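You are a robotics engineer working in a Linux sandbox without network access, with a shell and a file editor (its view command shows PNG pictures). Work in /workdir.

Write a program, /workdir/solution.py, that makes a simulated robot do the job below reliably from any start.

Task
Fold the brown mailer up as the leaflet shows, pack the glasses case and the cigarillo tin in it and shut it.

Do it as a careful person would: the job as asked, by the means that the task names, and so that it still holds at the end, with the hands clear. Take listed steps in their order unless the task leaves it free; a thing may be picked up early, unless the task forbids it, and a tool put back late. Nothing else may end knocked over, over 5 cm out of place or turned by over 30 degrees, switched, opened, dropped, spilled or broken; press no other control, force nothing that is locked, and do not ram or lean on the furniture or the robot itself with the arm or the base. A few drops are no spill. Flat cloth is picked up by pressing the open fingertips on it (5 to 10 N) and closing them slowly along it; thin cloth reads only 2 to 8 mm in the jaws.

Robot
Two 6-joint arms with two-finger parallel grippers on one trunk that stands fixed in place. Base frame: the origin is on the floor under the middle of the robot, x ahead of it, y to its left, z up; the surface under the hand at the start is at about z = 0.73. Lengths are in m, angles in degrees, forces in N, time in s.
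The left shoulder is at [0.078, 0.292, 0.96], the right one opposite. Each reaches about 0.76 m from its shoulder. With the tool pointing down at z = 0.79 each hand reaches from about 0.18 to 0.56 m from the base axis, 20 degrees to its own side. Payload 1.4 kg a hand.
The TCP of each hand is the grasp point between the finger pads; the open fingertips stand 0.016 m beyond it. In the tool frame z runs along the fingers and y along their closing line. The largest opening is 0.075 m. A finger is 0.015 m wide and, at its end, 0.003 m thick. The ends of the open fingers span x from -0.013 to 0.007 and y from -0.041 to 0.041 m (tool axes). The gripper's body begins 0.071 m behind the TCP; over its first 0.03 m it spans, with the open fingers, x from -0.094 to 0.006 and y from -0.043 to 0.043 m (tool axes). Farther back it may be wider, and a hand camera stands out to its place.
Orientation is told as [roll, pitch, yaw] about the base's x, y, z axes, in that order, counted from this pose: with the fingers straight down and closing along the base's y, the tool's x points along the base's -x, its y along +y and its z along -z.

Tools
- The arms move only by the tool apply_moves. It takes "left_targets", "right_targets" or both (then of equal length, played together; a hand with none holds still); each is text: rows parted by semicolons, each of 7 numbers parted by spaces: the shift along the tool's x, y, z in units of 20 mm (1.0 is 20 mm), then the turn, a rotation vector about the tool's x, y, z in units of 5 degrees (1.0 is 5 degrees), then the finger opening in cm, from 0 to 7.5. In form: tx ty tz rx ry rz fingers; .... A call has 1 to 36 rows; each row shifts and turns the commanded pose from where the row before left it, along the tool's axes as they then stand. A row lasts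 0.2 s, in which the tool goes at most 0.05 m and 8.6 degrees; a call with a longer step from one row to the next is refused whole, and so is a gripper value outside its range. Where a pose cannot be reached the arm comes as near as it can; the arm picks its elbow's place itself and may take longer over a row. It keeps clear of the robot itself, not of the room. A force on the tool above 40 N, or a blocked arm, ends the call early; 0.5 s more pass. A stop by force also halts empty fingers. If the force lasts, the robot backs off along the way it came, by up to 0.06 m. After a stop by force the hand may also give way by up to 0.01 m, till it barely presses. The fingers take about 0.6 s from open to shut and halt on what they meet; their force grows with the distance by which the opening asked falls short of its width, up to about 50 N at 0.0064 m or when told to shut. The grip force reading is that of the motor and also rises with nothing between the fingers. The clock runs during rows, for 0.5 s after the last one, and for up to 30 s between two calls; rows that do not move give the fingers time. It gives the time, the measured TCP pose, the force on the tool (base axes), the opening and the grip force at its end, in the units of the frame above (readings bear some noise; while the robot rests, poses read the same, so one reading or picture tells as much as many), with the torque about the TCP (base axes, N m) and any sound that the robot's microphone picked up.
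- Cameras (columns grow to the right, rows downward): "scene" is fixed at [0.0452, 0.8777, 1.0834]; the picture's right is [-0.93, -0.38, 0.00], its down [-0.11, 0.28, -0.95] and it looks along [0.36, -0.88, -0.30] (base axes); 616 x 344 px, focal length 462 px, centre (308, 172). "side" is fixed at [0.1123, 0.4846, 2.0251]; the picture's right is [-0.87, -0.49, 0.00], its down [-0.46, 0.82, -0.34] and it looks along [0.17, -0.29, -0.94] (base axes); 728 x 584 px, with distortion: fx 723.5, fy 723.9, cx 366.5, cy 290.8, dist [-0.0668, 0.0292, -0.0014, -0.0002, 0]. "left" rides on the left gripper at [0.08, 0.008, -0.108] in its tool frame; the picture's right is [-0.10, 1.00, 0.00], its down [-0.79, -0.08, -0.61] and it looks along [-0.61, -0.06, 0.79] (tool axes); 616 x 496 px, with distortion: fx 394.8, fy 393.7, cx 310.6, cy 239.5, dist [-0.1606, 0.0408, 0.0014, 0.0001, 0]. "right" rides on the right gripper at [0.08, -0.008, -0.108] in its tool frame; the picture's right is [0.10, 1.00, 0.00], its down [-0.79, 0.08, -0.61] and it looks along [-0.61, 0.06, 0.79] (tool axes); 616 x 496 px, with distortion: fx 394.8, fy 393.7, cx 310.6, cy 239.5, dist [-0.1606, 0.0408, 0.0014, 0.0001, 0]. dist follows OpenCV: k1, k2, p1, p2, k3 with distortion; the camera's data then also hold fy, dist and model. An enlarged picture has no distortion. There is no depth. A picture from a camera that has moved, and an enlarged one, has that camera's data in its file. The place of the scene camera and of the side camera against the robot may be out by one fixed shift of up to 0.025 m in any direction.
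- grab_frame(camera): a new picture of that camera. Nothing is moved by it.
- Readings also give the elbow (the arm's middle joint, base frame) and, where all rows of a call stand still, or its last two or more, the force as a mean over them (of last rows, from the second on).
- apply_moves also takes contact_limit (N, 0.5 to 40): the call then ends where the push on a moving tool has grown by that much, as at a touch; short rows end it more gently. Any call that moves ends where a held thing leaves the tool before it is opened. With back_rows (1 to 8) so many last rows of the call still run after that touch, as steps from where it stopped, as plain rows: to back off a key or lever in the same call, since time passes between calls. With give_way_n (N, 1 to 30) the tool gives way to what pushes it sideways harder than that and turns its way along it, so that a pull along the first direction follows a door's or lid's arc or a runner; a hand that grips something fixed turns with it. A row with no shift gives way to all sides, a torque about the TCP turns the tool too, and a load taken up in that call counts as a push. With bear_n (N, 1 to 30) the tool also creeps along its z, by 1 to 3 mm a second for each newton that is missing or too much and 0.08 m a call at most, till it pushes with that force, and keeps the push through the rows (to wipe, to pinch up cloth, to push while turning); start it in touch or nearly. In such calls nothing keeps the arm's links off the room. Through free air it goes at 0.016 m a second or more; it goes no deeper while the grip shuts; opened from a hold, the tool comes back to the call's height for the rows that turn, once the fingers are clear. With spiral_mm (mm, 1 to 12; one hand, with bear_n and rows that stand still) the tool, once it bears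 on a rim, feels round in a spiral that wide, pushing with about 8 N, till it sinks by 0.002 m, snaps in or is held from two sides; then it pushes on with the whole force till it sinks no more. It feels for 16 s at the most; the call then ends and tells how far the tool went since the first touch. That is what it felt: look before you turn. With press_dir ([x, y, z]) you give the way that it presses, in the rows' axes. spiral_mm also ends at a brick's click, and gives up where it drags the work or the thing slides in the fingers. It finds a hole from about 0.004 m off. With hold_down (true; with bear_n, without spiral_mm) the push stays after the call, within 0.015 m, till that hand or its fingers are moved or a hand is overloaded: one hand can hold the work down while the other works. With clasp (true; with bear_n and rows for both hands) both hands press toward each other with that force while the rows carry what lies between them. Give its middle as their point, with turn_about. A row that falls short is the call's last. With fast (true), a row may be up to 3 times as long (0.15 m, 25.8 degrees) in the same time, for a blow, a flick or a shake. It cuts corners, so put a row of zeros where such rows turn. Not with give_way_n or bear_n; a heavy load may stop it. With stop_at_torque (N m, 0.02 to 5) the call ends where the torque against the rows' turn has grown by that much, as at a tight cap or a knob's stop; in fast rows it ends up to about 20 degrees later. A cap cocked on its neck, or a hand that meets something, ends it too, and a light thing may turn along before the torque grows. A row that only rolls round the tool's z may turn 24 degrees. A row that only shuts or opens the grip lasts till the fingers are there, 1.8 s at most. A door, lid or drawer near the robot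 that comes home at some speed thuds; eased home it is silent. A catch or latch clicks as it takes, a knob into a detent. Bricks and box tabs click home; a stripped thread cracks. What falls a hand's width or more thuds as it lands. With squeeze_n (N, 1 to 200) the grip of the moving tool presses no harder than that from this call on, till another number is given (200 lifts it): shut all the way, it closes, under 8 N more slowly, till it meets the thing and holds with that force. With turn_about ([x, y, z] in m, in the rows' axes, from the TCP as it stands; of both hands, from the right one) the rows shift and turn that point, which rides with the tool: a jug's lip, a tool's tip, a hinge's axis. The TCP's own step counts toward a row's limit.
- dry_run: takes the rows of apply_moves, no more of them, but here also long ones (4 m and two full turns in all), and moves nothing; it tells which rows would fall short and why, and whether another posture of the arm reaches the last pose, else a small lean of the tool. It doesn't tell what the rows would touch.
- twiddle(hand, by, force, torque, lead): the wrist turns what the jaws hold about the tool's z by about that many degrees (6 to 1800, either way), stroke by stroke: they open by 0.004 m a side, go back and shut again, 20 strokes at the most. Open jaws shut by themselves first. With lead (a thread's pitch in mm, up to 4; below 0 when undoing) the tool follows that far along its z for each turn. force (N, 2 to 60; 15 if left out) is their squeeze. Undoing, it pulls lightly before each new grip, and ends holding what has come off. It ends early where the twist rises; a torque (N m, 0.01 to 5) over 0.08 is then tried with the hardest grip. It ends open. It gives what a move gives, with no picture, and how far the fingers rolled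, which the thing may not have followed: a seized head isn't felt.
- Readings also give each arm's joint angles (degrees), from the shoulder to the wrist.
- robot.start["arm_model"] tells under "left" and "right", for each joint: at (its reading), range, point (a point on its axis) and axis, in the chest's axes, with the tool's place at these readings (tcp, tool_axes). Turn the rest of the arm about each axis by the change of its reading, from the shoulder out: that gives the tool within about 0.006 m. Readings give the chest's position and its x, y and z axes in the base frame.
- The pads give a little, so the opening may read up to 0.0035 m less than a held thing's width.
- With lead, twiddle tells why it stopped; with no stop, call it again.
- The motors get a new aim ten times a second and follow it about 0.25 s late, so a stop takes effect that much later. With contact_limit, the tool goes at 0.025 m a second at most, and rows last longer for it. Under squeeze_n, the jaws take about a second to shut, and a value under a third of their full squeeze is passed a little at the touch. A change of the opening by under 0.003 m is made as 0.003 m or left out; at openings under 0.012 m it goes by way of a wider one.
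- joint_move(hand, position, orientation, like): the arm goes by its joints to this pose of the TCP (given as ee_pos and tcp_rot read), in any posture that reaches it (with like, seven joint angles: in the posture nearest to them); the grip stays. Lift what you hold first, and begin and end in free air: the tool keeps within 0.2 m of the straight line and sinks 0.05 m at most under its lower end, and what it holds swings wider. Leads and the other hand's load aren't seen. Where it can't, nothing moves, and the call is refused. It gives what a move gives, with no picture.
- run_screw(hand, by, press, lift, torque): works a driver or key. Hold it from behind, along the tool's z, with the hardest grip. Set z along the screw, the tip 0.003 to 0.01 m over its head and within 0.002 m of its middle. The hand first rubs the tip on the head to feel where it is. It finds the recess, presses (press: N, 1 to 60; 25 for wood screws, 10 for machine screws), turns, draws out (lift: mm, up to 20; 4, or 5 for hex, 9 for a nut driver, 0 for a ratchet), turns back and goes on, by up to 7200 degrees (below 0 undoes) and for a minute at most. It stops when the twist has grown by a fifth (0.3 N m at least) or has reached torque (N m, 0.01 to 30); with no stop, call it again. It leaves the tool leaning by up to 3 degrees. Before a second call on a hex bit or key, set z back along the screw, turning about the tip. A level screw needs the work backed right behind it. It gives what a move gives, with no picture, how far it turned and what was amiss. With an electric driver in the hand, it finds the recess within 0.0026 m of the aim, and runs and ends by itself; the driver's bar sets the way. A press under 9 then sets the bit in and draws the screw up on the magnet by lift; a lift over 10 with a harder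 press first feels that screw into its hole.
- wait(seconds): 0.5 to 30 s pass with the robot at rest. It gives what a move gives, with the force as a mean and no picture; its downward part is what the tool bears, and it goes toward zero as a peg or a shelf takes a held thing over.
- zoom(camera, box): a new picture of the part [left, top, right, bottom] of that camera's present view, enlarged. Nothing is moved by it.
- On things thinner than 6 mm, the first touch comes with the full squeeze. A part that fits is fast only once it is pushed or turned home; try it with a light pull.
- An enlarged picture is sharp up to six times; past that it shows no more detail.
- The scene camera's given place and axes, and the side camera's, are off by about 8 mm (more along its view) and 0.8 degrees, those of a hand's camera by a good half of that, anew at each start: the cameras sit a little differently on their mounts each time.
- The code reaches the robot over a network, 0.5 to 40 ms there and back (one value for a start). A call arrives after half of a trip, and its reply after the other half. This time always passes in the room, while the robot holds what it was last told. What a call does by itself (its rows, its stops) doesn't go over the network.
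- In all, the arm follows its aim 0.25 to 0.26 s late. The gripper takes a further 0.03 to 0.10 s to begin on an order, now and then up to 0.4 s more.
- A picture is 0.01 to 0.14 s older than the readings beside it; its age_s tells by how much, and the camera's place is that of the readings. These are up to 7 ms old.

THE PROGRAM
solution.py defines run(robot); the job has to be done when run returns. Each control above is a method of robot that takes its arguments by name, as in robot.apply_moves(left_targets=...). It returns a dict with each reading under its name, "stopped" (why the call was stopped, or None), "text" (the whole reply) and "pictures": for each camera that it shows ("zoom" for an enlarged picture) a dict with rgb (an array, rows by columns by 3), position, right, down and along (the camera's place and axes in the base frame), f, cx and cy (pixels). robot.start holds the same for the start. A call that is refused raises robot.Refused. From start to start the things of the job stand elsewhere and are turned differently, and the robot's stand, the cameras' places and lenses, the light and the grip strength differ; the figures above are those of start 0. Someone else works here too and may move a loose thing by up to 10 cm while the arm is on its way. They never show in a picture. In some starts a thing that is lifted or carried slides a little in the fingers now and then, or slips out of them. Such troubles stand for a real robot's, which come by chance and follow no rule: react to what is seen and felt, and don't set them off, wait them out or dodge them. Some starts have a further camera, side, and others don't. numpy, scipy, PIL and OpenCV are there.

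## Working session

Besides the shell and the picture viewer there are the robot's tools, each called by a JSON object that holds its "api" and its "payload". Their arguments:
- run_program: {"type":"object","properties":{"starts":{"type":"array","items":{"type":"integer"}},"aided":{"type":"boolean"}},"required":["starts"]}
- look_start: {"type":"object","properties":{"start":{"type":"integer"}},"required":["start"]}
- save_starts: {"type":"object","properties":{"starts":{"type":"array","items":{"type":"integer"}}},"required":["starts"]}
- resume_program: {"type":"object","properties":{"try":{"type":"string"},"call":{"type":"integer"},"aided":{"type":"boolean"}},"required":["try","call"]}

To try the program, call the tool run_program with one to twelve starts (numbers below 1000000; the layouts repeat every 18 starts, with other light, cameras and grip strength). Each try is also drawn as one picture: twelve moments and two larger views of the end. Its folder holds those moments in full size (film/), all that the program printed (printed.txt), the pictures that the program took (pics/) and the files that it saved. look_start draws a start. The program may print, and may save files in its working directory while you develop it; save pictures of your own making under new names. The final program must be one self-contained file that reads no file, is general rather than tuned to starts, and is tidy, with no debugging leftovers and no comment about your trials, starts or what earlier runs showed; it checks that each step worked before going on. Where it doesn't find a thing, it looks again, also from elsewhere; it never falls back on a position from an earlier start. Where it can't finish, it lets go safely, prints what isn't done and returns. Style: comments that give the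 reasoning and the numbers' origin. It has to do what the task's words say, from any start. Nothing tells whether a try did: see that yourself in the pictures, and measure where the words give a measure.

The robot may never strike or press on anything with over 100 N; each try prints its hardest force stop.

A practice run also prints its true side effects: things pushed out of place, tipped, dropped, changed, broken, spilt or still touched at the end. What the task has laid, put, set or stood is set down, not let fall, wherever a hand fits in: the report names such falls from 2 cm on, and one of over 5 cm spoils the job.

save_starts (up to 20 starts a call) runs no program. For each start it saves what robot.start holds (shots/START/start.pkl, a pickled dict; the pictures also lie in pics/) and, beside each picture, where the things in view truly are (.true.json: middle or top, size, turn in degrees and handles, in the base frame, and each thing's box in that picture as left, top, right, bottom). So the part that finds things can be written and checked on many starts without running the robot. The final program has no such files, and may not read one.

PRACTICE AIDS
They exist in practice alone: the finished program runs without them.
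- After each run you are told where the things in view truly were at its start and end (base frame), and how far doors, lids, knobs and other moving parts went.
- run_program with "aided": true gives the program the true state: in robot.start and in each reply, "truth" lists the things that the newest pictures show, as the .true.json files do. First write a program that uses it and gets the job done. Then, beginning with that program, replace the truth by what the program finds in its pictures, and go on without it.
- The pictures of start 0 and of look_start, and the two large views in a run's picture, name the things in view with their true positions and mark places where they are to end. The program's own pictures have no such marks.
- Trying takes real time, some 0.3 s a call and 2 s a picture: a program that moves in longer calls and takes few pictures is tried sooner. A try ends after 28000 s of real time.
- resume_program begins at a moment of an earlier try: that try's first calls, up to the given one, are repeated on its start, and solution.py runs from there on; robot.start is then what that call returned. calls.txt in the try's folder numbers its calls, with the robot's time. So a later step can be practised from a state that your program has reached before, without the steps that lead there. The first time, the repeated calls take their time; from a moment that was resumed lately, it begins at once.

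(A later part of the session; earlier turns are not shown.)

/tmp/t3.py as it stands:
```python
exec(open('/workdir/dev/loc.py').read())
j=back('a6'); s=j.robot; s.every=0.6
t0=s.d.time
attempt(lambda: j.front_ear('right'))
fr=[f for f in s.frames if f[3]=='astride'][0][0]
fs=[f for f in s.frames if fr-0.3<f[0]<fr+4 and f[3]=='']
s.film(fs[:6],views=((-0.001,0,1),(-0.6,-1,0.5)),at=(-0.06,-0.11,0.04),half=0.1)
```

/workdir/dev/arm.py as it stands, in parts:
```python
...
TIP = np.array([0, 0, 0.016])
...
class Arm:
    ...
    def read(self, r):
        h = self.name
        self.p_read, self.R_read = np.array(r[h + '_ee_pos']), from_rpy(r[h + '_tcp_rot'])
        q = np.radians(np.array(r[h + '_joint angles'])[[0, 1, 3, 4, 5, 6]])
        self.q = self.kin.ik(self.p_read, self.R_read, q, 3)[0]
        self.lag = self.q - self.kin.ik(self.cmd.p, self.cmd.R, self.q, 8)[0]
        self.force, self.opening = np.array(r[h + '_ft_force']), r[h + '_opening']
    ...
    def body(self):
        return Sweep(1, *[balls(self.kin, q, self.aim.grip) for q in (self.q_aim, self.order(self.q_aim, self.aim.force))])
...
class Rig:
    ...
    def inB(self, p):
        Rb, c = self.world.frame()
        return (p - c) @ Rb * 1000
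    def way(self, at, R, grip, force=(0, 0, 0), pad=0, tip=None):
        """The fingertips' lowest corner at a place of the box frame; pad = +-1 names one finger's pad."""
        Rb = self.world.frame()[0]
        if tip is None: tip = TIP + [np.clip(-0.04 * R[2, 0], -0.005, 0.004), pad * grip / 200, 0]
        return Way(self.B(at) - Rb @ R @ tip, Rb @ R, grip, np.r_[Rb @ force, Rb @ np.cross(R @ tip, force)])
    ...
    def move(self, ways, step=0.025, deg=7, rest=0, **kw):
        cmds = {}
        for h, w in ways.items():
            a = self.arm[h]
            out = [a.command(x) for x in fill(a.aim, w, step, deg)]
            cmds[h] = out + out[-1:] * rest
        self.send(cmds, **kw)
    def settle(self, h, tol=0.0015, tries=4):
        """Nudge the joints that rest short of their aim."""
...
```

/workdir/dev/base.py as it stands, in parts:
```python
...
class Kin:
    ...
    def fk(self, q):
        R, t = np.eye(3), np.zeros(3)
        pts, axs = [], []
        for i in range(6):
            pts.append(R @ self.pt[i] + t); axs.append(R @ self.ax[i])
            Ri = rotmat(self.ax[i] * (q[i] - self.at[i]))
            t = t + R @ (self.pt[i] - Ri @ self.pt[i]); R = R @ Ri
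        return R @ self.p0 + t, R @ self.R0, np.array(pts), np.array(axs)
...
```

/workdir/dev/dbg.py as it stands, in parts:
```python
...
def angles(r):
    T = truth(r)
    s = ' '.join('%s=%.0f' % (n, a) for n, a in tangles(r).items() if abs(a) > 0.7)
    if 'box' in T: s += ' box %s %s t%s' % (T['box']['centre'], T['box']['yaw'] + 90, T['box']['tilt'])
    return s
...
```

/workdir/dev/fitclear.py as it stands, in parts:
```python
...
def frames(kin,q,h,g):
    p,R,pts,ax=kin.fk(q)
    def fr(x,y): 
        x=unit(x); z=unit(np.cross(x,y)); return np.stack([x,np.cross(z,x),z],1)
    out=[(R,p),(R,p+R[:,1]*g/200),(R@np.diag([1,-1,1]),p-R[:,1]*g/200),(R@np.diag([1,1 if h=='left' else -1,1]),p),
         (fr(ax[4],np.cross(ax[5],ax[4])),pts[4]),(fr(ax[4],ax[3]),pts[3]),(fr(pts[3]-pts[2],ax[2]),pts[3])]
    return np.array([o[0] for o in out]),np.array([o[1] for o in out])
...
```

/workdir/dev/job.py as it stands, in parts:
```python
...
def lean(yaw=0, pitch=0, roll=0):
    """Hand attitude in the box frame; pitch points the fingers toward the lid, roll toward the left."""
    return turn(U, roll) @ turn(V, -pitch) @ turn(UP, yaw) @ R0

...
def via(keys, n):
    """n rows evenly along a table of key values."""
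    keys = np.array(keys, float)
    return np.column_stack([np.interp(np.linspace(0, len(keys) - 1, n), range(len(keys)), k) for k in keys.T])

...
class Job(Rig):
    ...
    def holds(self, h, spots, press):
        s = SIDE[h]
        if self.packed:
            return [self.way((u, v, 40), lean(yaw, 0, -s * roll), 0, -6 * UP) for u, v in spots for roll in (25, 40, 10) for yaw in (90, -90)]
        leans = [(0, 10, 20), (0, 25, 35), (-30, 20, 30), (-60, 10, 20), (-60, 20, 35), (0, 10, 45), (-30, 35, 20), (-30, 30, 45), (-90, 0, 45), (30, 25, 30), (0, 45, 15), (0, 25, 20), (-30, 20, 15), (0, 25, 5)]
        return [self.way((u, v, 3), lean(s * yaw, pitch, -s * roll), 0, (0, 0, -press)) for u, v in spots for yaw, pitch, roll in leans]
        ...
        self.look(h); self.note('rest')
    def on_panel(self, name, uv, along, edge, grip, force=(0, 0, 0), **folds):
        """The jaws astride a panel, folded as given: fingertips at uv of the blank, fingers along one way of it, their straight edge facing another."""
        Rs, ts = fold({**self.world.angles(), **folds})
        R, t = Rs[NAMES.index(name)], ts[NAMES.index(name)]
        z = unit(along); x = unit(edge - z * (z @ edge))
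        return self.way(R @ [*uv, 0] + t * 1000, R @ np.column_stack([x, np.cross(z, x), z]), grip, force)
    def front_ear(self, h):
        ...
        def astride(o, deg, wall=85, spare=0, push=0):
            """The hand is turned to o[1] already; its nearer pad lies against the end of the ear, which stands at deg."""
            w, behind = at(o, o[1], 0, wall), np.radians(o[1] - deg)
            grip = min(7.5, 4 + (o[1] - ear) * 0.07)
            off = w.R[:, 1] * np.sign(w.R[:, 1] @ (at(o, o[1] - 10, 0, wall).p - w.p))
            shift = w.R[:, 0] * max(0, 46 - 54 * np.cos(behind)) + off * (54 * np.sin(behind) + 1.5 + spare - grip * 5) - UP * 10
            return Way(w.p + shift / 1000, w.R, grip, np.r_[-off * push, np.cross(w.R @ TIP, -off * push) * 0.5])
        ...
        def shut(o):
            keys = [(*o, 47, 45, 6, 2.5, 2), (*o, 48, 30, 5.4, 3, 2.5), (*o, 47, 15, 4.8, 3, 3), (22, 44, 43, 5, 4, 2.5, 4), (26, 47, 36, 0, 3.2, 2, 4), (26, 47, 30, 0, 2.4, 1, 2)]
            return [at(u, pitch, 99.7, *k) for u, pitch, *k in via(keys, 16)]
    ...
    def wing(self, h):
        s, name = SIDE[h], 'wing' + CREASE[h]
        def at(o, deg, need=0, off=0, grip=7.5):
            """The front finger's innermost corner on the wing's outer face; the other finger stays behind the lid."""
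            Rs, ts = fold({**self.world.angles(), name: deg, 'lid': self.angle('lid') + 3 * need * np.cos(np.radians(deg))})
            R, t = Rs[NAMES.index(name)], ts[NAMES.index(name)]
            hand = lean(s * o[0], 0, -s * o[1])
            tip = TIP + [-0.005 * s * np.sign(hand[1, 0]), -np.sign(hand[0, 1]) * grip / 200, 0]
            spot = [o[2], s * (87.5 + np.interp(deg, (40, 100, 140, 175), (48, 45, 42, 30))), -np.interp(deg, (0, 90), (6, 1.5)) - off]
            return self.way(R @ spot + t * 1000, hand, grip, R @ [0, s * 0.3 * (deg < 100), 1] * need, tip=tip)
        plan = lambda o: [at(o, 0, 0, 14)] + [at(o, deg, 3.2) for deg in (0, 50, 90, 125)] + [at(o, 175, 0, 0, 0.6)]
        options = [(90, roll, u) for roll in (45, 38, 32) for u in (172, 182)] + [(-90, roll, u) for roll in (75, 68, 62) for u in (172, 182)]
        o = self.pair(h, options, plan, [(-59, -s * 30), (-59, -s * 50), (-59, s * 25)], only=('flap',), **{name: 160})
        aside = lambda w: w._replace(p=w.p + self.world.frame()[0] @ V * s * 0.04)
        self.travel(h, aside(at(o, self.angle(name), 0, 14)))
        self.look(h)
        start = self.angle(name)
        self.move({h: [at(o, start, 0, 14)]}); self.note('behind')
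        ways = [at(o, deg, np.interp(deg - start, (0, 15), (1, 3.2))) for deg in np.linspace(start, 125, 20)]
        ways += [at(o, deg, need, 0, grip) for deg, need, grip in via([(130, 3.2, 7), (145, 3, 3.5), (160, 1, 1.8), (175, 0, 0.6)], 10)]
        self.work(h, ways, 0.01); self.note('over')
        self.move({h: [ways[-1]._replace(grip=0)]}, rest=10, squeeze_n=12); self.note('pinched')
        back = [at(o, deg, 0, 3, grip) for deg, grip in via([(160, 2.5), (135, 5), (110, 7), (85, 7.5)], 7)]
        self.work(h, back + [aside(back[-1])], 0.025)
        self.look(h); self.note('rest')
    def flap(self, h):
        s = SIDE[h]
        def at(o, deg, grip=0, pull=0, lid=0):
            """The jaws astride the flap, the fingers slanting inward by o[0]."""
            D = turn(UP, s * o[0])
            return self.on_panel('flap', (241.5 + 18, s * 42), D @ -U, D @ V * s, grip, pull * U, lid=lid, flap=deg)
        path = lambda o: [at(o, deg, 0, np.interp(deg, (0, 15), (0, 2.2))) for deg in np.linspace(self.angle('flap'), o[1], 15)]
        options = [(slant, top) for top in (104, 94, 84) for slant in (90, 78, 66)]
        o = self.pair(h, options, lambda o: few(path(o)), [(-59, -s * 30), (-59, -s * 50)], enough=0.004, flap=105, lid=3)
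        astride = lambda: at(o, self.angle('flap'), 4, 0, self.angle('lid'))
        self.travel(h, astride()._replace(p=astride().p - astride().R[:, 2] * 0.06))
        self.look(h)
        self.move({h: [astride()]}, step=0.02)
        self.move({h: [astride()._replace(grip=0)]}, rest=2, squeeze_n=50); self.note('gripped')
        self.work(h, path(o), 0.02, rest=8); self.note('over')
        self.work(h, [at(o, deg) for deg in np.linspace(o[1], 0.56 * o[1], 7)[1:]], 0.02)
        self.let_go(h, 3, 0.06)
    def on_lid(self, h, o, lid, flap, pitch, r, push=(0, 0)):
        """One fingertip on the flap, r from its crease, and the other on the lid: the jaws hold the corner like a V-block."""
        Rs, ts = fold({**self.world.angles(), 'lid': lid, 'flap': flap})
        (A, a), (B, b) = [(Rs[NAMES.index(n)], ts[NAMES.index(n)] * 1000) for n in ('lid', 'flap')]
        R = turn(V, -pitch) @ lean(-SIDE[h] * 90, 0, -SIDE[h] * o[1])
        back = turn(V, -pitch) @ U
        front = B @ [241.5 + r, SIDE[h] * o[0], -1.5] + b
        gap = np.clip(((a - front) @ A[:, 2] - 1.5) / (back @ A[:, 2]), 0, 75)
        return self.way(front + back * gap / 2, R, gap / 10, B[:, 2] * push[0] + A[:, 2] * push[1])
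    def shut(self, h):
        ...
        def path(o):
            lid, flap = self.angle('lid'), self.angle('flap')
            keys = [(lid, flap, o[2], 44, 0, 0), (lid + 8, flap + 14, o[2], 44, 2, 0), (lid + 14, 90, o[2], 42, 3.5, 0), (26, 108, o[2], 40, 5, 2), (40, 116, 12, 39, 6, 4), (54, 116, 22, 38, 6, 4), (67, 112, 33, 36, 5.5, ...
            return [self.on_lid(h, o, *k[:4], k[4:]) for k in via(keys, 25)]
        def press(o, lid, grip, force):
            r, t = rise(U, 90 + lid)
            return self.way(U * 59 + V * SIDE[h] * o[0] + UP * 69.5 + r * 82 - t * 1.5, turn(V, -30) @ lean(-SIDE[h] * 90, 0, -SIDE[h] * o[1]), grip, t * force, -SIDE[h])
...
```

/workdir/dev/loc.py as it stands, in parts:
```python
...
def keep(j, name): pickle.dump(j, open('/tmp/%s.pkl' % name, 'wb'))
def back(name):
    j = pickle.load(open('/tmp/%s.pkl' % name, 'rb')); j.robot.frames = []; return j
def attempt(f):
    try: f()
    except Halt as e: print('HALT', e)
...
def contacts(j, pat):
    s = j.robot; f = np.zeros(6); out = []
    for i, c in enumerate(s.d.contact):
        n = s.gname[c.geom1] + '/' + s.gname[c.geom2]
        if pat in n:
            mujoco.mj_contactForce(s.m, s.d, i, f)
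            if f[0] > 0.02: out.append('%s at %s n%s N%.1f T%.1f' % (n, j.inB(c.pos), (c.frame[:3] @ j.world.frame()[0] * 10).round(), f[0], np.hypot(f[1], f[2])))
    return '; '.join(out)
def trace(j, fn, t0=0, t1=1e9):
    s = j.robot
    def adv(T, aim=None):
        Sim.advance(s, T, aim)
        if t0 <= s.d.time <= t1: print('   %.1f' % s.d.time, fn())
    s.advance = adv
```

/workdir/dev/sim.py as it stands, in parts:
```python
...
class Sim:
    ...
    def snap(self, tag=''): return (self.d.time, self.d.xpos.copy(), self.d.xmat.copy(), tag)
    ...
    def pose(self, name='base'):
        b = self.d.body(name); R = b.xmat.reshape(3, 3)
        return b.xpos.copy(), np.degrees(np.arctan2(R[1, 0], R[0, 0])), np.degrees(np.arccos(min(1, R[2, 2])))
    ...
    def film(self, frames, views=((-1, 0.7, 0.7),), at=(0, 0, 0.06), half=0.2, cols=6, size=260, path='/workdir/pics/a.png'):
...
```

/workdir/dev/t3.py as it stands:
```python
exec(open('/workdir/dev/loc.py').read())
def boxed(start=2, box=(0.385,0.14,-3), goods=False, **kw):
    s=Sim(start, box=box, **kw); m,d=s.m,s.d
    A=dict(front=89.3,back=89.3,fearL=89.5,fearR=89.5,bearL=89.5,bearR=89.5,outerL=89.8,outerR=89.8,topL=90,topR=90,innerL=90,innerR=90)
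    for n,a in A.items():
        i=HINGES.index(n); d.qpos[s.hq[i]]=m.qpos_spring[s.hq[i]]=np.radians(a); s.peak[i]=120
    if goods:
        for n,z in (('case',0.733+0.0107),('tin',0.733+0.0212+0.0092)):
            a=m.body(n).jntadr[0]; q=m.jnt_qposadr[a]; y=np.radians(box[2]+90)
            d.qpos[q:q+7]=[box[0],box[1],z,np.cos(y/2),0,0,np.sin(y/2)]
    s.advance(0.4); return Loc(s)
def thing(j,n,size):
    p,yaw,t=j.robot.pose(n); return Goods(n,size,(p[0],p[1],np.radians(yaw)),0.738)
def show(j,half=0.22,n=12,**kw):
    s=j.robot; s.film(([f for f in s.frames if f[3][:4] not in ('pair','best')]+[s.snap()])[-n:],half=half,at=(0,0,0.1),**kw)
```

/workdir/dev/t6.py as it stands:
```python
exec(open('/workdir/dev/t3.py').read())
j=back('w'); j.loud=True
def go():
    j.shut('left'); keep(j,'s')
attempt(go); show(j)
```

```bash
cd /workdir/dev; python3 - <<'EOF'
s=open('job.py').read()
s=s.replace("def on_panel(self, name, uv, along, edge, grip, force=(0, 0, 0), **folds):","def on_panel(self, name, uv, along, edge, grip, force=(0, 0, 0), tip=None, **folds):")
s=s.replace("R @ np.column_stack([x, np.cross(z, x), z]), grip, force)","R @ np.column_stack([x, np.cross(z, x), z]), grip, force, tip=tip)")
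s=s.replace("(241.5 + 18, s * 42), D @ -U, D @ V * s, grip, pull * U, lid=lid","(241.5 + 22, s * 45), D @ -U, D @ V * s, grip, pull * U, TIP, lid=lid")
open('job.py','w').write(s)
EOF
cat > /tmp/k.py <<'EOF'
exec(open('/workdir/dev/t3.py').read())
j=back('g'); s=j.robot
n=[0]
def f():
    A=s.angles(); p,y,t=s.pose()
    return 'back %.0f lid %.0f flap %.0f front %.0f box %s t%.0f tin %s '%(A['back'],A['lid'],A['flap'],A['front'],p*1000,t,j.inB(s.pose('tin')[0]))+contacts(j,'lid/r')
trace(j,f,56,71)
attempt(lambda:j.flap('right')); keep(j,'f')
EOF
python3 /tmp/k.py | awk 'NR%3==0' | cut -c1-200
```

```text
   56.3 back 89 lid -0 flap -0 front 90 box [382.9 139.6 731.4] t0 tin [-4.6 -0.3 32.9] 
   57.2 back 89 lid -0 flap -0 front 90 box [383.3 139.7 731.4] t0 tin [-4.3 -0.2 33. ] 
   57.6 back 89 lid 0 flap 2 front 90 box [383.4 139.7 731.4] t0 tin [-4.2 -0.2 33. ] 
   58.2 back 87 lid 4 flap 13 front 89 box [384.3 139.4 731.4] t0 tin [-3.1 -0.4 32.5] 
   58.8 back 87 lid 5 flap 30 front 91 box [384.  139.2 733.3] t2 tin [-5.  -0.5 34.5] 
   59.4 back 88 lid 6 flap 49 front 90 box [382.2 138.1 731.7] t0 tin [-7.1 -1.6 32.7] lid/right_fp0 at [ 50.1 -47.4 183.7] n[-10.   0.  -1.] N1.0 T0.7; lid/right_fp0 at [ 50.  -70.4 183.8] n[-10.   0
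   60.0 back 88 lid 6 flap 71 front 90 box [379.8 138.4 731.5] t0 tin [-9.3 -1.5 33. ] 
   60.6 back 88 lid 5 flap 88 front 90 box [380.4 138.6 731.5] t0 tin [-13.1  -1.3  32. ] 
   61.2 back 88 lid 5 flap 90 front 90 box [381.7 138.9 731.6] t0 tin [-16.5  -0.6  33.2] 
   61.8 back 88 lid 5 flap 90 front 90 box [382.2 139.3 731.7] t0 tin [-20.9  -0.2  32.9] 
 62.5 over | back=88 lid=5 flap=90 | box 379 140 -3.0 t0 | front/Lfp0:23.1 front/Lfp1:36.7 front/Lfm0:23.5 front/Lfm1:33.3 flap/Rfp0:39.1 flap/Rfp1:23.8 flap/Rfm0:112.2 flap/Rfm1:73.9 case/tin:1.9 fea
   63.1 back 90 lid 3 flap 78 front 90 box [380.4 139.9 731.7] t0 tin [-29.7  -0.8  32.3] 
   63.7 back 91 lid 1 flap 58 front 91 box [380.2 139.7 732.9] t1 tin [-30.6  -1.   33.9] lid/right_fp0 at [ 45.4 -67.2 186. ] n[-10.   0.  -1.] N11.2 T7.8; lid/right_fp1 at [ 45.4 -67.2 186. ] n[-10.
   64.6 back 91 lid 0 flap 49 front 91 box [377.4 137.5 733.2] t1 tin [-33.3  -3.5  32.8] 
   65.5 back 90 lid 0 flap 47 front 90 box [377.3 138.9 731.4] t0 tin [-34.6  -2.2  33.1] 
   66.1 back 90 lid 0 flap 47 front 90 box [377.3 138.9 731.4] t0 tin [-34.6  -2.2  33.1] 
 66.8 free | back=90 lid=0 flap=47 | box 377 139 -3.4 t0 | front/Lfp0:29.2 front/Lfp1:22.7 front/Lfm1:25.8 flap/Rfp0:25.0 flap/Rfp1:17.2 flap/Rfm0:24.5 case/tin:1.3 lid/Rfp0:15.5 flap/Rfm1:25.1 front/Traceback (most recent call last):
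  File "/tmp/k.py", line 8, in <module>
    attempt(lambda:j.flap('right')); keep(j,'f')
                                     ~~~~^^^^^^^
  File "<string>", line 29, in keep
AttributeError: Can't get local object 'trace.<locals>.adv'
```

```bash
cd /workdir/dev; python3 - <<'EOF'
s=open('job.py').read()
s=s.replace("self.way((u, v, 40), lean(yaw","self.way((u, v, 46), lean(yaw")
s=s.replace("""        self.move({h: [astride()]}, step=0.02)
""","""        self.move({h: [astride()]}, step=0.02)
        self.settle(h)
""")
open('job.py','w').write(s)
EOF
cat > /tmp/k.py <<'EOF'
exec(open('/workdir/dev/t3.py').read())
j=back('g'); s=j.robot
def tipin(h,n):
    K=s.kin[h]; p,R=K.fk(s.d.qpos[s.jq[h]]+K.at)[:2]; b=s.d.body(n); Rb=b.xmat.reshape(3,3)
    return Rb.T@(p+R@TIP-b.xpos)*1000, np.degrees(np.arctan2(*(Rb.T@R[:,2])[[1,0]]))
def f():
    A=s.angles(); p,y,t=s.pose()
    return 'back %.0f lid %.0f flap %.0f box %s t%.0f tip %s %.0f '%(A['back'],A['lid'],A['flap'],p*1000,t,*tipin('right','flap'))+contacts(j,'lid/r')[:20]
trace(j,f,56,71)
attempt(lambda:j.flap('right')); del s.advance; keep(j,'f')
EOF
python3 /tmp/k.py | awk 'NR%3==0' | cut -c1-200
```

```text
   56.3 back 89 lid -0 flap -0 box [383.2 139.7 731.4] t0 tip [262.3 -44.9   0.4] 90 
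   57.2 back 89 lid -0 flap -0 box [383.4 139.8 731.4] t0 tip [262.7 -44.7   0.2] 90 
   57.6 back 89 lid 0 flap 1 box [383.8 139.9 731.4] t0 tip [262.8 -44.7   0.1] 90 
   58.2 back 87 lid 4 flap 13 box [384.  139.6 731.5] t0 tip [259.9 -45.    0.6] 91 
   58.8 back 87 lid 5 flap 29 box [384.6 139.3 733.5] t2 tip [247.8 -45.4   0.7] 91 
   59.4 back 89 lid 6 flap 48 box [386.3 137.8 732.1] t1 tip [248.1 -45.1   0.7] 91 lid/right_fp0 at [ 5
   60.0 back 89 lid 6 flap 69 box [383.4 137.5 731.4] t0 tip [248.1 -44.6   1. ] 91 
   60.6 back 89 lid 5 flap 87 box [383.  138.  731.5] t0 tip [248.5 -44.5   1.1] 91 lid/right_fm0 at [ 4
   61.2 back 89 lid 5 flap 89 box [383.2 138.2 731.4] t0 tip [248.5 -44.3   0.8] 91 lid/right_fm0 at [ 4
   61.8 back 89 lid 5 flap 89 box [384.3 138.1 731.5] t0 tip [248.6 -44.    1. ] 91 
 62.5 over | lid=5 flap=89 | box 383 138 -3.2 t0 | front/Lfp0:29.2 front/Lfp1:30.4 front/Lfm0:22.0 front/Lfm1:31.5 flap/Rfp0:20.6 flap/Rfp1:16.0 flap/Rfm0:18.5 flap/Rfm1:19.5 case/tin:1.4 bearR/outerR
   63.1 back 91 lid 4 flap 77 box [383.3 139.2 731.7] t0 tip [249.  -43.9   0.1] 90 
   63.7 back 91 lid 1 flap 58 box [383.6 138.4 733.8] t2 tip [248.4 -43.1   0.4] 90 lid/right_fp0 at [ 4
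   64.6 back 91 lid 0 flap 48 box [381.3 136.6 733.9] t2 tip [248.9 -43.   -0.2] 90 
   65.5 back 90 lid 0 flap 47 box [380.8 137.5 731.4] t0 tip [258.9 -42.4   1.8] 90 
   66.1 back 90 lid 0 flap 47 box [380.8 137.5 731.4] t0 tip [259.7 -93.4  -0.3] 90 
 66.8 free | lid=0 flap=47 | box 381 137 -3.5 t0 | front/Lfp0:21.5 front/Lfp1:26.8 front/Lfm0:16.7 front/Lfm1:25.3 flap/Rfp0:22.1 flap/Rfp1:20.3 flap/Rfm0:18.7 case/tin:1.3 fearR/outerR:0.1 flap/Rfm1:
```

```bash
cd /workdir/dev; cat > /tmp/k.py <<'EOF'
exec(open('/workdir/dev/t3.py').read())
j=back('f'); s=j.robot; j.loud=True
def pad(h):
    K=s.kin[h]; p,R=K.fk(s.d.qpos[s.jq[h]]+K.at)[:2]
    return j.inB(p+R@(TIP+[0.005,0.0375,0]))
trace(j,lambda:'lid %.0f wing %.0f %s '%(s.angles()['lid'],s.angles()['wingR'],pad('right'))+contacts(j,'wingR'),70,74)
attempt(lambda:j.wing('right'))
EOF
python3 /tmp/k.py | cut -c1-200
```

```text
 66.8 best 0.022 (-90, 75, 172) |  | box 381 137 -3.5 t0 | 
   70.1 lid 0 wing -0 [  81.2 -169.2  103.6] 
   70.3 lid 0 wing 0 [  79.4 -147.3  103.3] 
   70.8 lid 0 wing -0 [  78.6 -137.8  103.3] 
 70.8 behind |  | box 381 137 -3.5 t0 | front/Lfp0:20.2 front/Lfp1:10.7 front/Lfm0:16.7 front/Lfm1:13.7 case/tin:0.5
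   71.0 lid 0 wing -0 [  74.4 -137.8  103.1] 
   71.2 lid 0 wing 1 [  62.9 -137.9  104.8] wingR/right_fp0 at [  59.  -145.3  120.5] n[10. -1. -0.] N0.2 T0.1
   71.4 lid 3 wing 6 [  53.3 -138.   104.7] wingR/right_fp0 at [  50.5 -137.1  108.2] n[10. -2.  0.] N1.2 T0.7
   71.6 lid 5 wing 10 [  44.8 -138.   105.2] wingR/right_fp0 at [  42.5 -137.1  109.7] n[10. -3.  1.] N2.4 T1.3
   71.8 lid 7 wing 15 [  38.3 -138.   103.8] wingR/right_fp0 at [  35.7 -136.6  109.7] n[ 9. -4.  1.] N1.4 T1.0
   72.0 lid 7 wing 20 [  32.6 -137.5  101.6] wingR/right_fp0 at [  30.7 -135.7  110. ] n[ 9. -4.  1.] N2.2 T1.5
   72.2 lid 6 wing 27 [  26.7 -135.6   99.7] wingR/right_fp0 at [  24.1 -135.1  113.3] n[ 0. -9. -5.] N5.2 T2.7
   72.4 lid 0 wing 11 [  12.1 -130.2   96.3] 
   72.6 lid 0 wing 9 [   5.3 -124.8   97.8] 
   72.8 lid 0 wing 9 [   1.7 -120.    99.8] 
   73.0 lid 0 wing 9 [   0.1 -114.9  101. ] 
   73.2 lid 0 wing 9 [  -0.7 -109.6  102. ] 
   73.4 lid 0 wing 9 [  -1.5 -104.6  102.8] 
   73.6 lid 0 wing 9 [  1.1 -97.9 106.2] 
   73.8 lid 0 wing 9 [  4.1 -91.5 108.7] 
 77.5 over | back=87 wingR=3 | box 380 140 -2.1 t0 | front/Lfp0:21.8 front/Lfp1:21.1 front/Lfm0:22.1 front/Lfm1:33.5 case/tin:1.1 Rfp0/wingR:3.5 back/topL:2.5 back/topR:2.5 front/topL:2.5 front/topR:2
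 80.2 pinched | lid=3 wingR=0 | box 380 141 -2.3 t0 | front/Lfp0:20.4 front/Lfp1:20.9 front/Lfm0:19.7 front/Lfm1:19.4 lid/Rfp0:15.4 R50/wingR:17.4 Rfp3/wingR:9.3 Rfm1/wingR:4.5 case/tin:0.6 lid/Rfm0:8
 82.5 rest | back=90 lid=0 wingR=9 | box 380 141 -2.4 t0 | front/Lfp0:19.5 front/Lfp1:16.3 front/Lfm0:14.6 front/Lfm1:15.7 R50/wingR:4.9 Rfm1/wingR:0.5 case/tin:0.6
```

```bash
cd /workdir/dev; python3 - <<'EOF'
s=open('job.py').read()
s=s.replace("spot = [o[2], s * (87.5 + np.interp(deg, (40, 100, 140, 175), (48, 45, 42, 30)))","spot = [187, s * (87.5 + np.interp(deg, (140, 175), (44, 30)))")
s=s.replace("R @ [0, s * 0.3 * (deg < 100), 1] * need, tip=tip)","R @ [0, s * 0.15 * (deg < 100), 1] * need, tip=tip)")
s=s.replace("options = [(90, roll, u) for roll in (45, 38, 32) for u in (172, 182)] + [(-90, roll, u) for roll in (75, 68, 62) for u in (172, 182)]","options = [(90, 45), (90, 38), (-90, 75), (-90, 68), (90, 32), (-90, 62)]")
open('job.py','w').write(s)
EOF
cat > t5.py <<'EOF'
exec(open('/workdir/dev/t3.py').read())
j=back('f'); j.loud=True
def go():
    j.wing('right'); j.wing('left'); keep(j,'w')
attempt(go); show(j)
EOF
time python3 t5.py | cut -c1-320;python3 t6.py | cut -c1-520
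```

```text
 66.8 best 0.015 (-90, 75) |  | box 381 137 -3.5 t0 | 
 70.8 behind |  | box 381 137 -3.5 t0 | front/Lfp0:20.2 front/Lfp1:10.7 front/Lfm0:16.7 front/Lfm1:13.7 case/tin:0.5
 77.5 over | wingR=172 | box 380 141 -2.5 t0 | front/Lfp0:22.5 front/Lfp1:25.1 front/Lfm0:19.6 front/Lfm1:23.3 case/tin:0.8 back/topL:2.7 back/topR:2.7 Rfp0/wingR:8.5 front/topL:1.5 front/topR:1.7 fearL/outerL:0.1 bearL/topL:3.7 bearR/topR:3.7 bearL/outerL:0.1 bearR/outerR:0.1 lid/Rfm1:8.8 lid/Rfm0:2.7
 80.2 pinched | wingR=180 | box 380 140 -2.7 t0 | front/Lfp0:18.9 front/Lfp1:12.3 front/Lfm0:17.1 front/Lfm1:14.8 lid/Rfm0:11.1 lid/Rfm1:2.8 Rfp0/wingR:14.0 case/tin:0.5 Rfm0/wingR:8.4 lid/Rfp1:0.8 Rfp1/wingR:1.8
 82.5 rest | wingR=102 | box 380 141 -2.7 t0 | front/Lfp0:18.8 front/Lfp1:11.8 front/Lfm0:16.2 front/Lfm1:14.3 lid/Rfm0:3.3 Rfp0/wingR:4.2 case/tin:0.7 lid/Rfm1:0.5
 85.3 free |  | box 380 141 -2.7 t0 | front/Lfp0:19.5 front/Lfp1:11.0 front/Lfm0:15.1 front/Lfm1:14.6 case/tin:0.7
 85.3 pair 0.015 (90, 45) hold [-59. -26.  48.] [  0. -25.  90.] |  | box 380 141 -2.7 t0 | 
 98.9 behind |  | box 381 141 -2.7 t0 | case/tin:8.9 front/Rfp0:18.8 front/Rfp1:15.6 front/Rfm0:20.7 front/Rfm1:20.7 Rfm0/tin:8.4
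105.6 over | wingL=173 | box 383 139 -4.5 t0 | front/Rfp0:21.2 front/Rfp1:28.6 front/Rfm0:24.6 front/Rfm1:23.1 case/tin:14.3 Rfm0/tin:13.5 Lfp0/wingL:8.8 back/topL:3.1 back/topR:2.7 bearR/outerR:0.3 bearL/outerL:0.3 bearL/topL:3.5 bearR/topR:3.5 Lfm1/lid:7.7 Lfm0/lid:5.6
108.3 pinched | wingL=180 | box 382 139 -4.0 t0 | front/Rfp0:17.9 front/Rfp1:15.3 front/Rfm0:21.6 front/Rfm1:12.8 Lfm0/lid:9.1 Lfm1/lid:6.6 Lfp0/wingL:10.5 case/tin:0.8 Lfp0/lid:5.9 Lfm0/wingL:2.8 Lfm1/wingL:0.1 back/topL:0.1 back/topR:0.1
110.6 rest | wingL=102 | box 382 139 -4.0 t0 | front/Rfp0:17.7 front/Rfp1:12.3 front/Rfm0:19.4 front/Rfm1:11.3 Lfm0/lid:2.1 Lfm1/lid:1.8 Lfp0/wingL:4.6 case/tin:0.6
113.4 free |  | box 382 139 -4.0 t0 | front/Rfp0:17.8 front/Rfp1:11.9 front/Rfm0:19.0 front/Rfm1:10.8 case/tin:0.8
117.3 best 0.021 (0, 20, 0) |  | box 382 140 -3.9 t0 | case/tin:0.8
126.9 bent | back=83 lid=5 flap=102 | box 382 140 -4.1 t0 | case/tin:1.1 back/topL:1.4 back/topR:1.4 flap/Lfm0:4.5 flap/Lfp0:12.5 bearL/outerL:0.1 bearL/topL:5.5 bearR/topR:4.0
129.8 entered | lid=71 flap=98 topL=88 innerL=92 topR=88 innerR=92 | box 390 138 -4.1 t28 | flap/Lfp0:18.0 flap/Lfm0:4.2 bearL/topL:5.6 bearR/topR:5.7 case/tin:1.1 bearL/outerL:0.1 bearR/outerR:0.1 flap/front:2.5 front/topL:0.1 front/topR:0.1 back/tin:0.8 front/Lfm0:3.0
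135.1 pressed | front=91 lid=52 flap=79 | box 396 137 -3.9 t37 | front/Lfm0:9.8 flap/Lfp0:13.1 flap/Lfm0:1.9 bearL/topL:9.3 bearR/topR:9.4 back/tin:1.0 bearR/outerR:0.1 case/tin:1.5 bearL/outerL:0.1 front/topL:5.0 front/topR:5.0 back/case:1.3 front/innerL:1.3 front/innerR:1.3 front/Lfm1:9.6
137.0 rest | front=89 lid=31 flap=59 | box 383 138 -4.0 t0 | front/topL:2.5 front/topR:2.5 front/Lfm1:6.5 back/case:1.4 back/tin:0.9 flap/Lfp0:7.6 bearL/topL:9.2 bearR/topR:9.3 case/tin:0.8 front/Lfm0:0.6 fearR/outerR:0.1 fearR/innerR:0.1 bearL/innerL:0.5 flap/Lfm1:0.5
real	0m17.370s
user	0m17.521s
sys	0m0.046s
```

```bash
cd /workdir/dev; cat > /tmp/k.py <<'EOF'
exec(open('/workdir/dev/t3.py').read())
j=back('w'); s=j.robot; j.loud=False
def f():
    A=s.angles(); p,y,t=s.pose(); s.frames.append(s.snap())
    return 'back %.0f lid %.0f flap %.0f x %.0f t%.0f op %.0f '%(A['back'],A['lid'],A['flap'],p[0]*1000,t,s.d.qpos[s.fq['left']].sum()*1000)+contacts(j,'/left')
trace(j,f,123.5,130)
attempt(lambda:j.shut('left'))
s.film([f for f in s.frames if f[3]==''][::2][:12],views=((0,1,0.05),),half=0.16,at=(0,0,0.13))
EOF
python3 /tmp/k.py | cut -c1-200
```

```text
113.4 free |  | box 382 139 -4.0 t0 | front/Rfp0:17.8 front/Rfp1:11.9 front/Rfm0:19.0 front/Rfm1:10.8 case/tin:0.8
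117.3 best 0.021 (0, 20, 0) |  | box 382 140 -3.9 t0 | case/tin:0.8
   123.6 back 90 lid 0 flap 47 x 382 t0 op 33 
   123.8 back 90 lid 0 flap 47 x 382 t0 op 33 
   124.0 back 90 lid 0 flap 47 x 382 t0 op 33 flap/left_fm0 at [ 24.1   0.5 215.3] n[7. 0. 7.] N0.3 T0.2
   124.2 back 91 lid 2 flap 49 x 382 t0 op 35 
   124.4 back 91 lid 4 flap 52 x 382 t0 op 36 
   124.6 back 91 lid 6 flap 56 x 382 t0 op 38 flap/left_fm0 at [  3.2   2.4 204.9] n[5. 0. 9.] N1.3 T0.6
   124.8 back 91 lid 8 flap 61 x 381 t0 op 40 
   125.0 back 91 lid 9 flap 66 x 381 t0 op 42 flap/left_fm0 at [-10.1   3.  194.5] n[ 2.  0. 10.] N2.4 T0.8
   125.2 back 91 lid 9 flap 73 x 381 t0 op 44 flap/left_fm0 at [-14.4   2.6 188.2] n[ 1.  0. 10.] N2.7 T1.1
   125.4 back 91 lid 10 flap 78 x 381 t0 op 45 flap/left_fp0 at [ 31.6   2.4 183.4] n[ 0.  0. 10.] N2.8 T0.8; flap/left_fm0 at [-15.9   2.2 184.1] n[ 0.  0. 10.] N2.9 T0.6
   125.6 back 91 lid 8 flap 80 x 381 t0 op 45 flap/left_fp0 at [ 34.1   2.3 183.6] n[ 0. -0. 10.] N6.3 T2.0; flap/left_fm0 at [-13.6   2.1 183.8] n[ 0. -0. 10.] N3.1 T2.2
   125.8 back 90 lid 9 flap 82 x 381 t0 op 45 flap/left_fp0 at [ 37.6   2.3 183.8] n[-0.  0. 10.] N9.2 T2.0; flap/left_fm0 at [-10.3   2.  182.3] n[-0.  0. 10.] N1.7 T1.2
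   126.0 back 87 lid 11 flap 86 x 382 t0 op 45 flap/left_fp0 at [ 42.5   2.2 183.8] n[-1.  0. 10.] N10.2 T1.5; flap/left_fm0 at [ -5.2   1.8 180.3] n[-1.  0. 10.] N3.3 T2.3
   126.2 back 84 lid 13 flap 89 x 382 t0 op 45 flap/left_fp0 at [ 50.2   2.  183.6] n[-1.  0. 10.] N12.9 T0.7; flap/left_fm0 at [  2.7   1.5 178.7] n[-1.  0. 10.] N3.5 T2.4
   126.4 back 83 lid 9 flap 96 x 382 t0 op 45 flap/left_fp0 at [ 59.    1.8 184.1] n[-1.  0. 10.] N12.5 T1.6; flap/left_fm0 at [ 12.    1.1 176.8] n[-1.  0. 10.] N2.2 T1.5
   126.9 back 83 lid 5 flap 102 x 382 t0 op 45 flap/left_fp0 at [ 67.7   1.6 184.1] n[-2.  0. 10.] N9.9 T1.3; flap/left_fm0 at [ 21.    0.8 175.2] n[-2.  0. 10.] N2.6 T1.8
   127.1 back 83 lid 4 flap 107 x 382 t0 op 44 flap/left_fp0 at [ 70.2   1.5 183.8] n[-2.  0. 10.] N10.1 T3.7; flap/left_fm0 at [ 24.4   0.7 172.3] n[-2.  0. 10.] N4.1 T0.7
   127.3 back 83 lid 3 flap 110 x 382 t0 op 44 flap/left_fp0 at [ 70.9   1.4 183.4] n[-3.  0. 10.] N9.9 T3.2; flap/left_fm0 at [ 26.4   0.6 169.7] n[-3.  0. 10.] N4.3 T1.0
   127.5 back 83 lid 3 flap 114 x 382 t0 op 43 flap/left_fp0 at [ 71.    1.4 183. ] n[-4.  0.  9.] N12.3 T5.0; flap/left_fm0 at [ 28.1   0.6 166.3] n[-4.  0.  9.] N1.6 T1.1
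   127.7 back 83 lid 9 flap 116 x 382 t3 op 42 flap/left_fp0 at [ 71.2   1.2 183.5] n[-4.  0.  9.] N15.6 T9.5
   127.9 back 83 lid 14 flap 116 x 383 t6 op 42 flap/left_fp0 at [ 68.4   1.1 182.5] n[-5.  0.  9.] N3.4 T2.0; flap/left_fp0 at [ 65.8   1.  181.1] n[-5.  0.  9.] N3.5 T2.0; flap/left_fm0 at [ 28.4  -
   128.1 back 83 lid 21 flap 116 x 383 t9 op 43 flap/left_fp0 at [ 65.6   0.8 180.5] n[-5.  0.  9.] N3.4 T2.1; flap/left_fp0 at [ 63.    0.7 179. ] n[-5.  0.  9.] N3.5 T2.1; flap/left_fm0 at [ 26.4  -
   128.3 back 83 lid 28 flap 116 x 384 t13 op 43 flap/left_fp0 at [ 60.5   0.3 175.7] n[-6.  0.  8.] N3.9 T2.5; flap/left_fp0 at [ 63.    0.4 177.3] n[-6.  0.  8.] N4.2 T2.5; flap/left_fm0 at [ 22.3  
   128.5 back 83 lid 41 flap 111 x 387 t20 op 43 flap/left_fp0 at [ 54.8   0.1 168.9] n[-6.  0.  8.] N7.3 T4.7; flap/left_fm0 at [ 17.1  -1.7 142.4] n[-6.  0.  8.] N1.7 T0.6
   128.7 back 83 lid 66 flap 95 x 391 t31 op 43 flap/left_fp0 at [ 39.1   0.1 151.5] n[-6.  0.  8.] N2.3 T1.4; flap/left_fp0 at [ 41.5   0.2 153.2] n[-6.  0.  8.] N2.6 T1.8; flap/left_fm0 at [  1.   -
   128.9 back 83 lid 67 flap 96 x 391 t29 op 43 flap/left_fp0 at [ 36.7   0.  151.5] n[-6.  0.  8.] N3.5 T1.6; flap/left_fp0 at [ 34.3  -0.1 149.7] n[-6.  0.  8.] N3.5 T1.6; flap/left_fm0 at [ -0.   -
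   129.1 back 83 lid 68 flap 97 x 390 t29 op 43 flap/left_fp0 at [ 31.5  -0.1 148.4] n[-6.  0.  8.] N4.7 T2.7; flap/left_fm0 at [ -3.8  -1.9 119. ] n[-6.  0.  8.] N0.7 T0.5
   129.3 back 83 lid 71 flap 97 x 390 t29 op 43 front/left_fm0 at [ -9.3  -0.8 116.2] n[ 6. -0.  8.] N2.8 T1.9; flap/left_fp0 at [ 29.3   0.1 146.9] n[-7.  0.  7.] N6.6 T1.7; flap/left_fm0 at [ -4.3  
   129.8 back 83 lid 71 flap 98 x 390 t28 op 43 front/left_fm0 at [-10.2  -1.  114.8] n[ 6. -0.  8.] N2.6 T0.6; flap/left_fp0 at [ 25.4  -0.1 144.5] n[-7.  0.  7.] N6.8 T1.7; flap/left_fm0 at [ -7.5  
   130.0 back 83 lid 70 flap 98 x 390 t28 op 46 front/left_fm0 at [-10.   -1.3 114.9] n[ 6. -0.  8.] N2.6 T1.1; flap/left_fp0 at [ 28.2  -0.3 146.5] n[-7.  0.  7.] N6.6 T2.7; flap/left_fm0 at [ -7.5  
137.0 rest | back=83 lid=31 flap=59 topL=88 innerL=92 topR=88 innerR=92 | box 383 138 -4.0 t0 | front/topL:2.5 front/topR:2.5 front/Lfm1:6.5 back/case:1.4 back/tin:0.9 flap/Lfp0:7.6 bearL/topL:9.2 bea
```

View /workdir/pics/a.png

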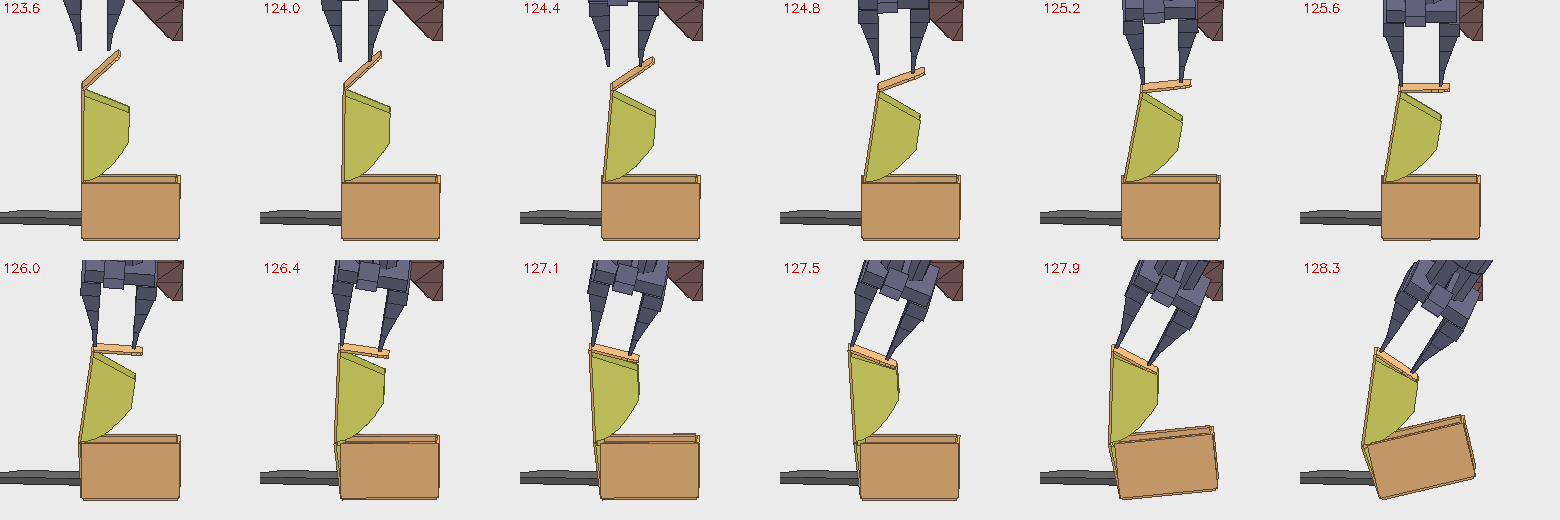

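```bash
cd /workdir/dev; python3 - <<'EOF'
s=open('job.py').read()
s=s.replace("def on_lid(self, h, o, lid, flap, pitch, r, push=(0, 0)):","def on_lid(self, h, o, lid, flap, pitch, r, spare, push=(0, 0)):")
s=s.replace("/ (back @ A[:, 2]), 0, 75)","/ (back @ A[:, 2]) + spare, 0, 75)")
old=s[s.index("            keys = [(lid, flap, o[2], 44"):s.index("        def press(o, lid")]
new='''            keys = [(lid, flap, o[2], 44, 26, 0, 0), (lid + 8, flap + 16, o[2], 44, 22, 1.5, 0), (11, 88, o[2], 44, 16, 2.5, 0), (11, 100, o[2], 44, 10, 3, 0), (14, 110, o[2], 43, 0, 4, 1),
                    (26, 116, o[2] + 4, 42, 0, 4.5, 3), (40, 116, 14, 41, 0, 5, 4), (54, 116, 24, 40, 0, 5, 4), (66, 113, 33, 38, 0, 5, 4)]
            return [self.on_lid(h, o, *k[:5], k[5:]) for k in via(keys, 25)]
'''
s=s.replace(old,new)
open('job.py','w').write(s)
EOF
sed -i 's/123.5,130/124.5,136/; s/\[::2\]\[:12\]/[::3][:12]/' /tmp/k.py; python3 /tmp/k.py | cut -c1-200 | awk 'NR%2==0 || /\|/'
```

```text
113.4 free |  | box 382 139 -4.0 t0 | front/Rfp0:17.8 front/Rfp1:11.9 front/Rfm0:19.0 front/Rfm1:10.8 case/tin:0.8
117.3 best 0.018 (0, 20, 0) |  | box 382 140 -3.9 t0 | case/tin:0.8
   124.8 back 91 lid 7 flap 59 x 382 t0 op 62 flap/left_fm0 at [ -1.8   2.  201.3] n[4. 0. 9.] N1.8 T0.8
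   125.2 back 91 lid 10 flap 74 x 381 t0 op 63 flap/left_fm0 at [-12.2   1.7 188. ] n[ 1.  0. 10.] N3.4 T1.4
   125.6 back 91 lid 9 flap 86 x 381 t0 op 60 flap/left_fm0 at [-12.3   1.2 176.9] n[-1.  0. 10.] N4.3 T1.3
   126.0 back 91 lid 7 flap 96 x 381 t0 op 56 flap/left_fm0 at [-10.6   1.1 170.7] n[-2.  0. 10.] N4.7 T1.1
   126.4 back 91 lid 9 flap 102 x 381 t0 op 48 lid/left_fp0 at [ 42.1   1.3 164.4] n[10. -0.  2.] N3.0 T1.4; flap/left_fm0 at [ -6.5   1.  165. ] n[-4.  0.  9.] N2.7 T1.9
   127.1 back 91 lid 9 flap 110 x 382 t0 op 44 flap/left_fm0 at [ -2.2   0.7 160.1] n[-5.  0.  9.] N2.2 T0.7
   127.5 back 91 lid 14 flap 113 x 382 t0 op 44 flap/left_fm0 at [ -8.5   0.4 153. ] n[-6. -0.  8.] N5.9 T1.8
   127.9 back 91 lid 22 flap 116 x 382 t0 op 44 lid/left_fp0 at [ 26.3   0.  147.2] n[9. 0. 4.] N8.7 T6.1; flap/left_fm0 at [-17.2   0.  141.8] n[-8. -0.  7.] N8.0 T4.1
   128.3 back 91 lid 34 flap 115 x 382 t0 op 44 lid/left_fp0 at [ 13.3  -0.1 136.1] n[8. 0. 6.] N7.3 T5.1; flap/left_fm0 at [-30.2  -0.  126.6] n[-9. -0.  5.] N5.2 T3.0
   128.7 back 91 lid 45 flap 115 x 382 t0 op 44 lid/left_fp0 at [  3.9  -0.  124.4] n[7. 0. 7.] N6.7 T4.5; flap/left_fm0 at [-38.4   0.  109.9] n[-9. -0.  3.] N5.1 T2.2
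   129.1 back 89 lid 54 flap 115 x 384 t0 op 45 lid/left_fp0 at [  1.7  -0.1 116.7] n[6. 0. 8.] N5.1 T3.0; flap/left_fm0 at [-38.7  -0.1  96.4] n[-10.  -0.   2.] N2.5 T1.7
   129.5 back 91 lid 59 flap 113 x 389 t0 op 45 lid/left_fp0 at [ -2.4  -0.1 109.1] n[5. 0. 9.] N6.8 T0.9; flap/left_fm0 at [-40.5  -0.3  84.6] n[-10.  -0.   1.] N4.1 T2.9
   130.2 back 91 lid 62 flap 103 x 395 t0 op 46 lid/left_fp0 at [ -2.9   0.1 108.2] n[4. 0. 9.] N5.2 T2.1; flap/left_fm0 at [-41.6  -0.1  82.4] n[-10.  -0.   2.] N3.2 T2.2
   130.6 back 91 lid 62 flap 98 x 400 t0 op 46 lid/left_fp0 at [  0.2   0.4 108.9] n[5. 0. 9.] N4.8 T0.4; flap/left_fm0 at [-40.    0.7  85.7] n[-9. -0.  3.] N3.6 T2.5
   131.0 back 91 lid 61 flap 98 x 402 t0 op 46 lid/left_fp0 at [  4.4   1.1 110.4] n[5. 0. 9.] N3.3 T2.3
   131.4 back 91 lid 61 flap 87 x 404 t0 op 59 flap/left_fm0 at [-45.1   4.6  84.1] n[-9.  0.  5.] N1.9 T0.9
   131.8 back 91 lid 60 flap 87 x 406 t0 op 68 flap/left_fm0 at [-47.2   6.1  79.1] n[-9.  0.  5.] N1.9 T0.8
   132.2 back 91 lid 60 flap 90 x 408 t0 op 75 flap/left_fm0 at [-46.1   5.6  73.5] n[-9. -0.  5.] N1.9 T0.9
   132.6 back 91 lid 67 flap 87 x 410 t0 op 75 lid/left_fp0 at [23.5  4.3 96. ] n[4. 0. 9.] N3.2 T2.2
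   133.0 back 91 lid 75 flap 79 x 411 t0 op 75 lid/left_fp0 at [23.   4.4 86.2] n[ 2.  0. 10.] N3.4 T2.2; flap/left_fm0 at [-45.    5.8  54.2] n[-9. -0.  4.] N0.8 T0.6
   133.4 back 91 lid 77 flap 76 x 413 t0 op 75 lid/left_fp0 at [22.7  4.5 85. ] n[ 2.  0. 10.] N3.2 T1.9; flap/left_fm0 at [-45.1   6.   52.9] n[-9. -0.  4.] N1.2 T0.8
   133.8 back 91 lid 77 flap 75 x 413 t0 op 75 lid/left_fp0 at [22.3  4.5 84.5] n[ 2.  0. 10.] N2.9 T2.0; flap/left_fm0 at [-45.5   6.   52.5] n[-9. -0.  5.] N0.4 T0.3
   134.2 back 91 lid 77 flap 73 x 415 t0 op 75 lid/left_fp0 at [22.6  4.8 84.5] n[ 2.  0. 10.] N3.1 T1.6; flap/left_fm0 at [-45.5   6.3  52.4] n[-9. -0.  5.] N0.7 T0.5
   134.6 back 91 lid 77 flap 72 x 415 t0 op 75 lid/left_fp0 at [23.   5.  84.6] n[ 2.  0. 10.] N2.8 T1.9; flap/left_fm0 at [-44.9   6.5  52.4] n[-9. -0.  5.] N0.7 T0.5
   135.3 back 91 lid 78 flap 72 x 416 t0 op 75 lid/left_fp0 at [23.2  5.2 84.6] n[ 2.  0. 10.] N2.7 T1.9; flap/left_fm0 at [-44.6   6.6  52.3] n[-9. -0.  5.] N0.7 T0.5
   135.7 back 91 lid 77 flap 73 x 418 t0 op 75 lid/left_fp0 at [24.6  5.  85.7] n[ 2.  0. 10.] N2.5 T1.7
137.2 rest | back=91 lid=42 flap=63 | box 426 140 -2.0 t0 | back/topL:1.1 back/topR:1.1 Lfp0/lid:2.7 flap/Lfm0:1.4 case/tin:2.3 case/front:1.3 bearR/outerR:0.1 front/tin:0.2
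```

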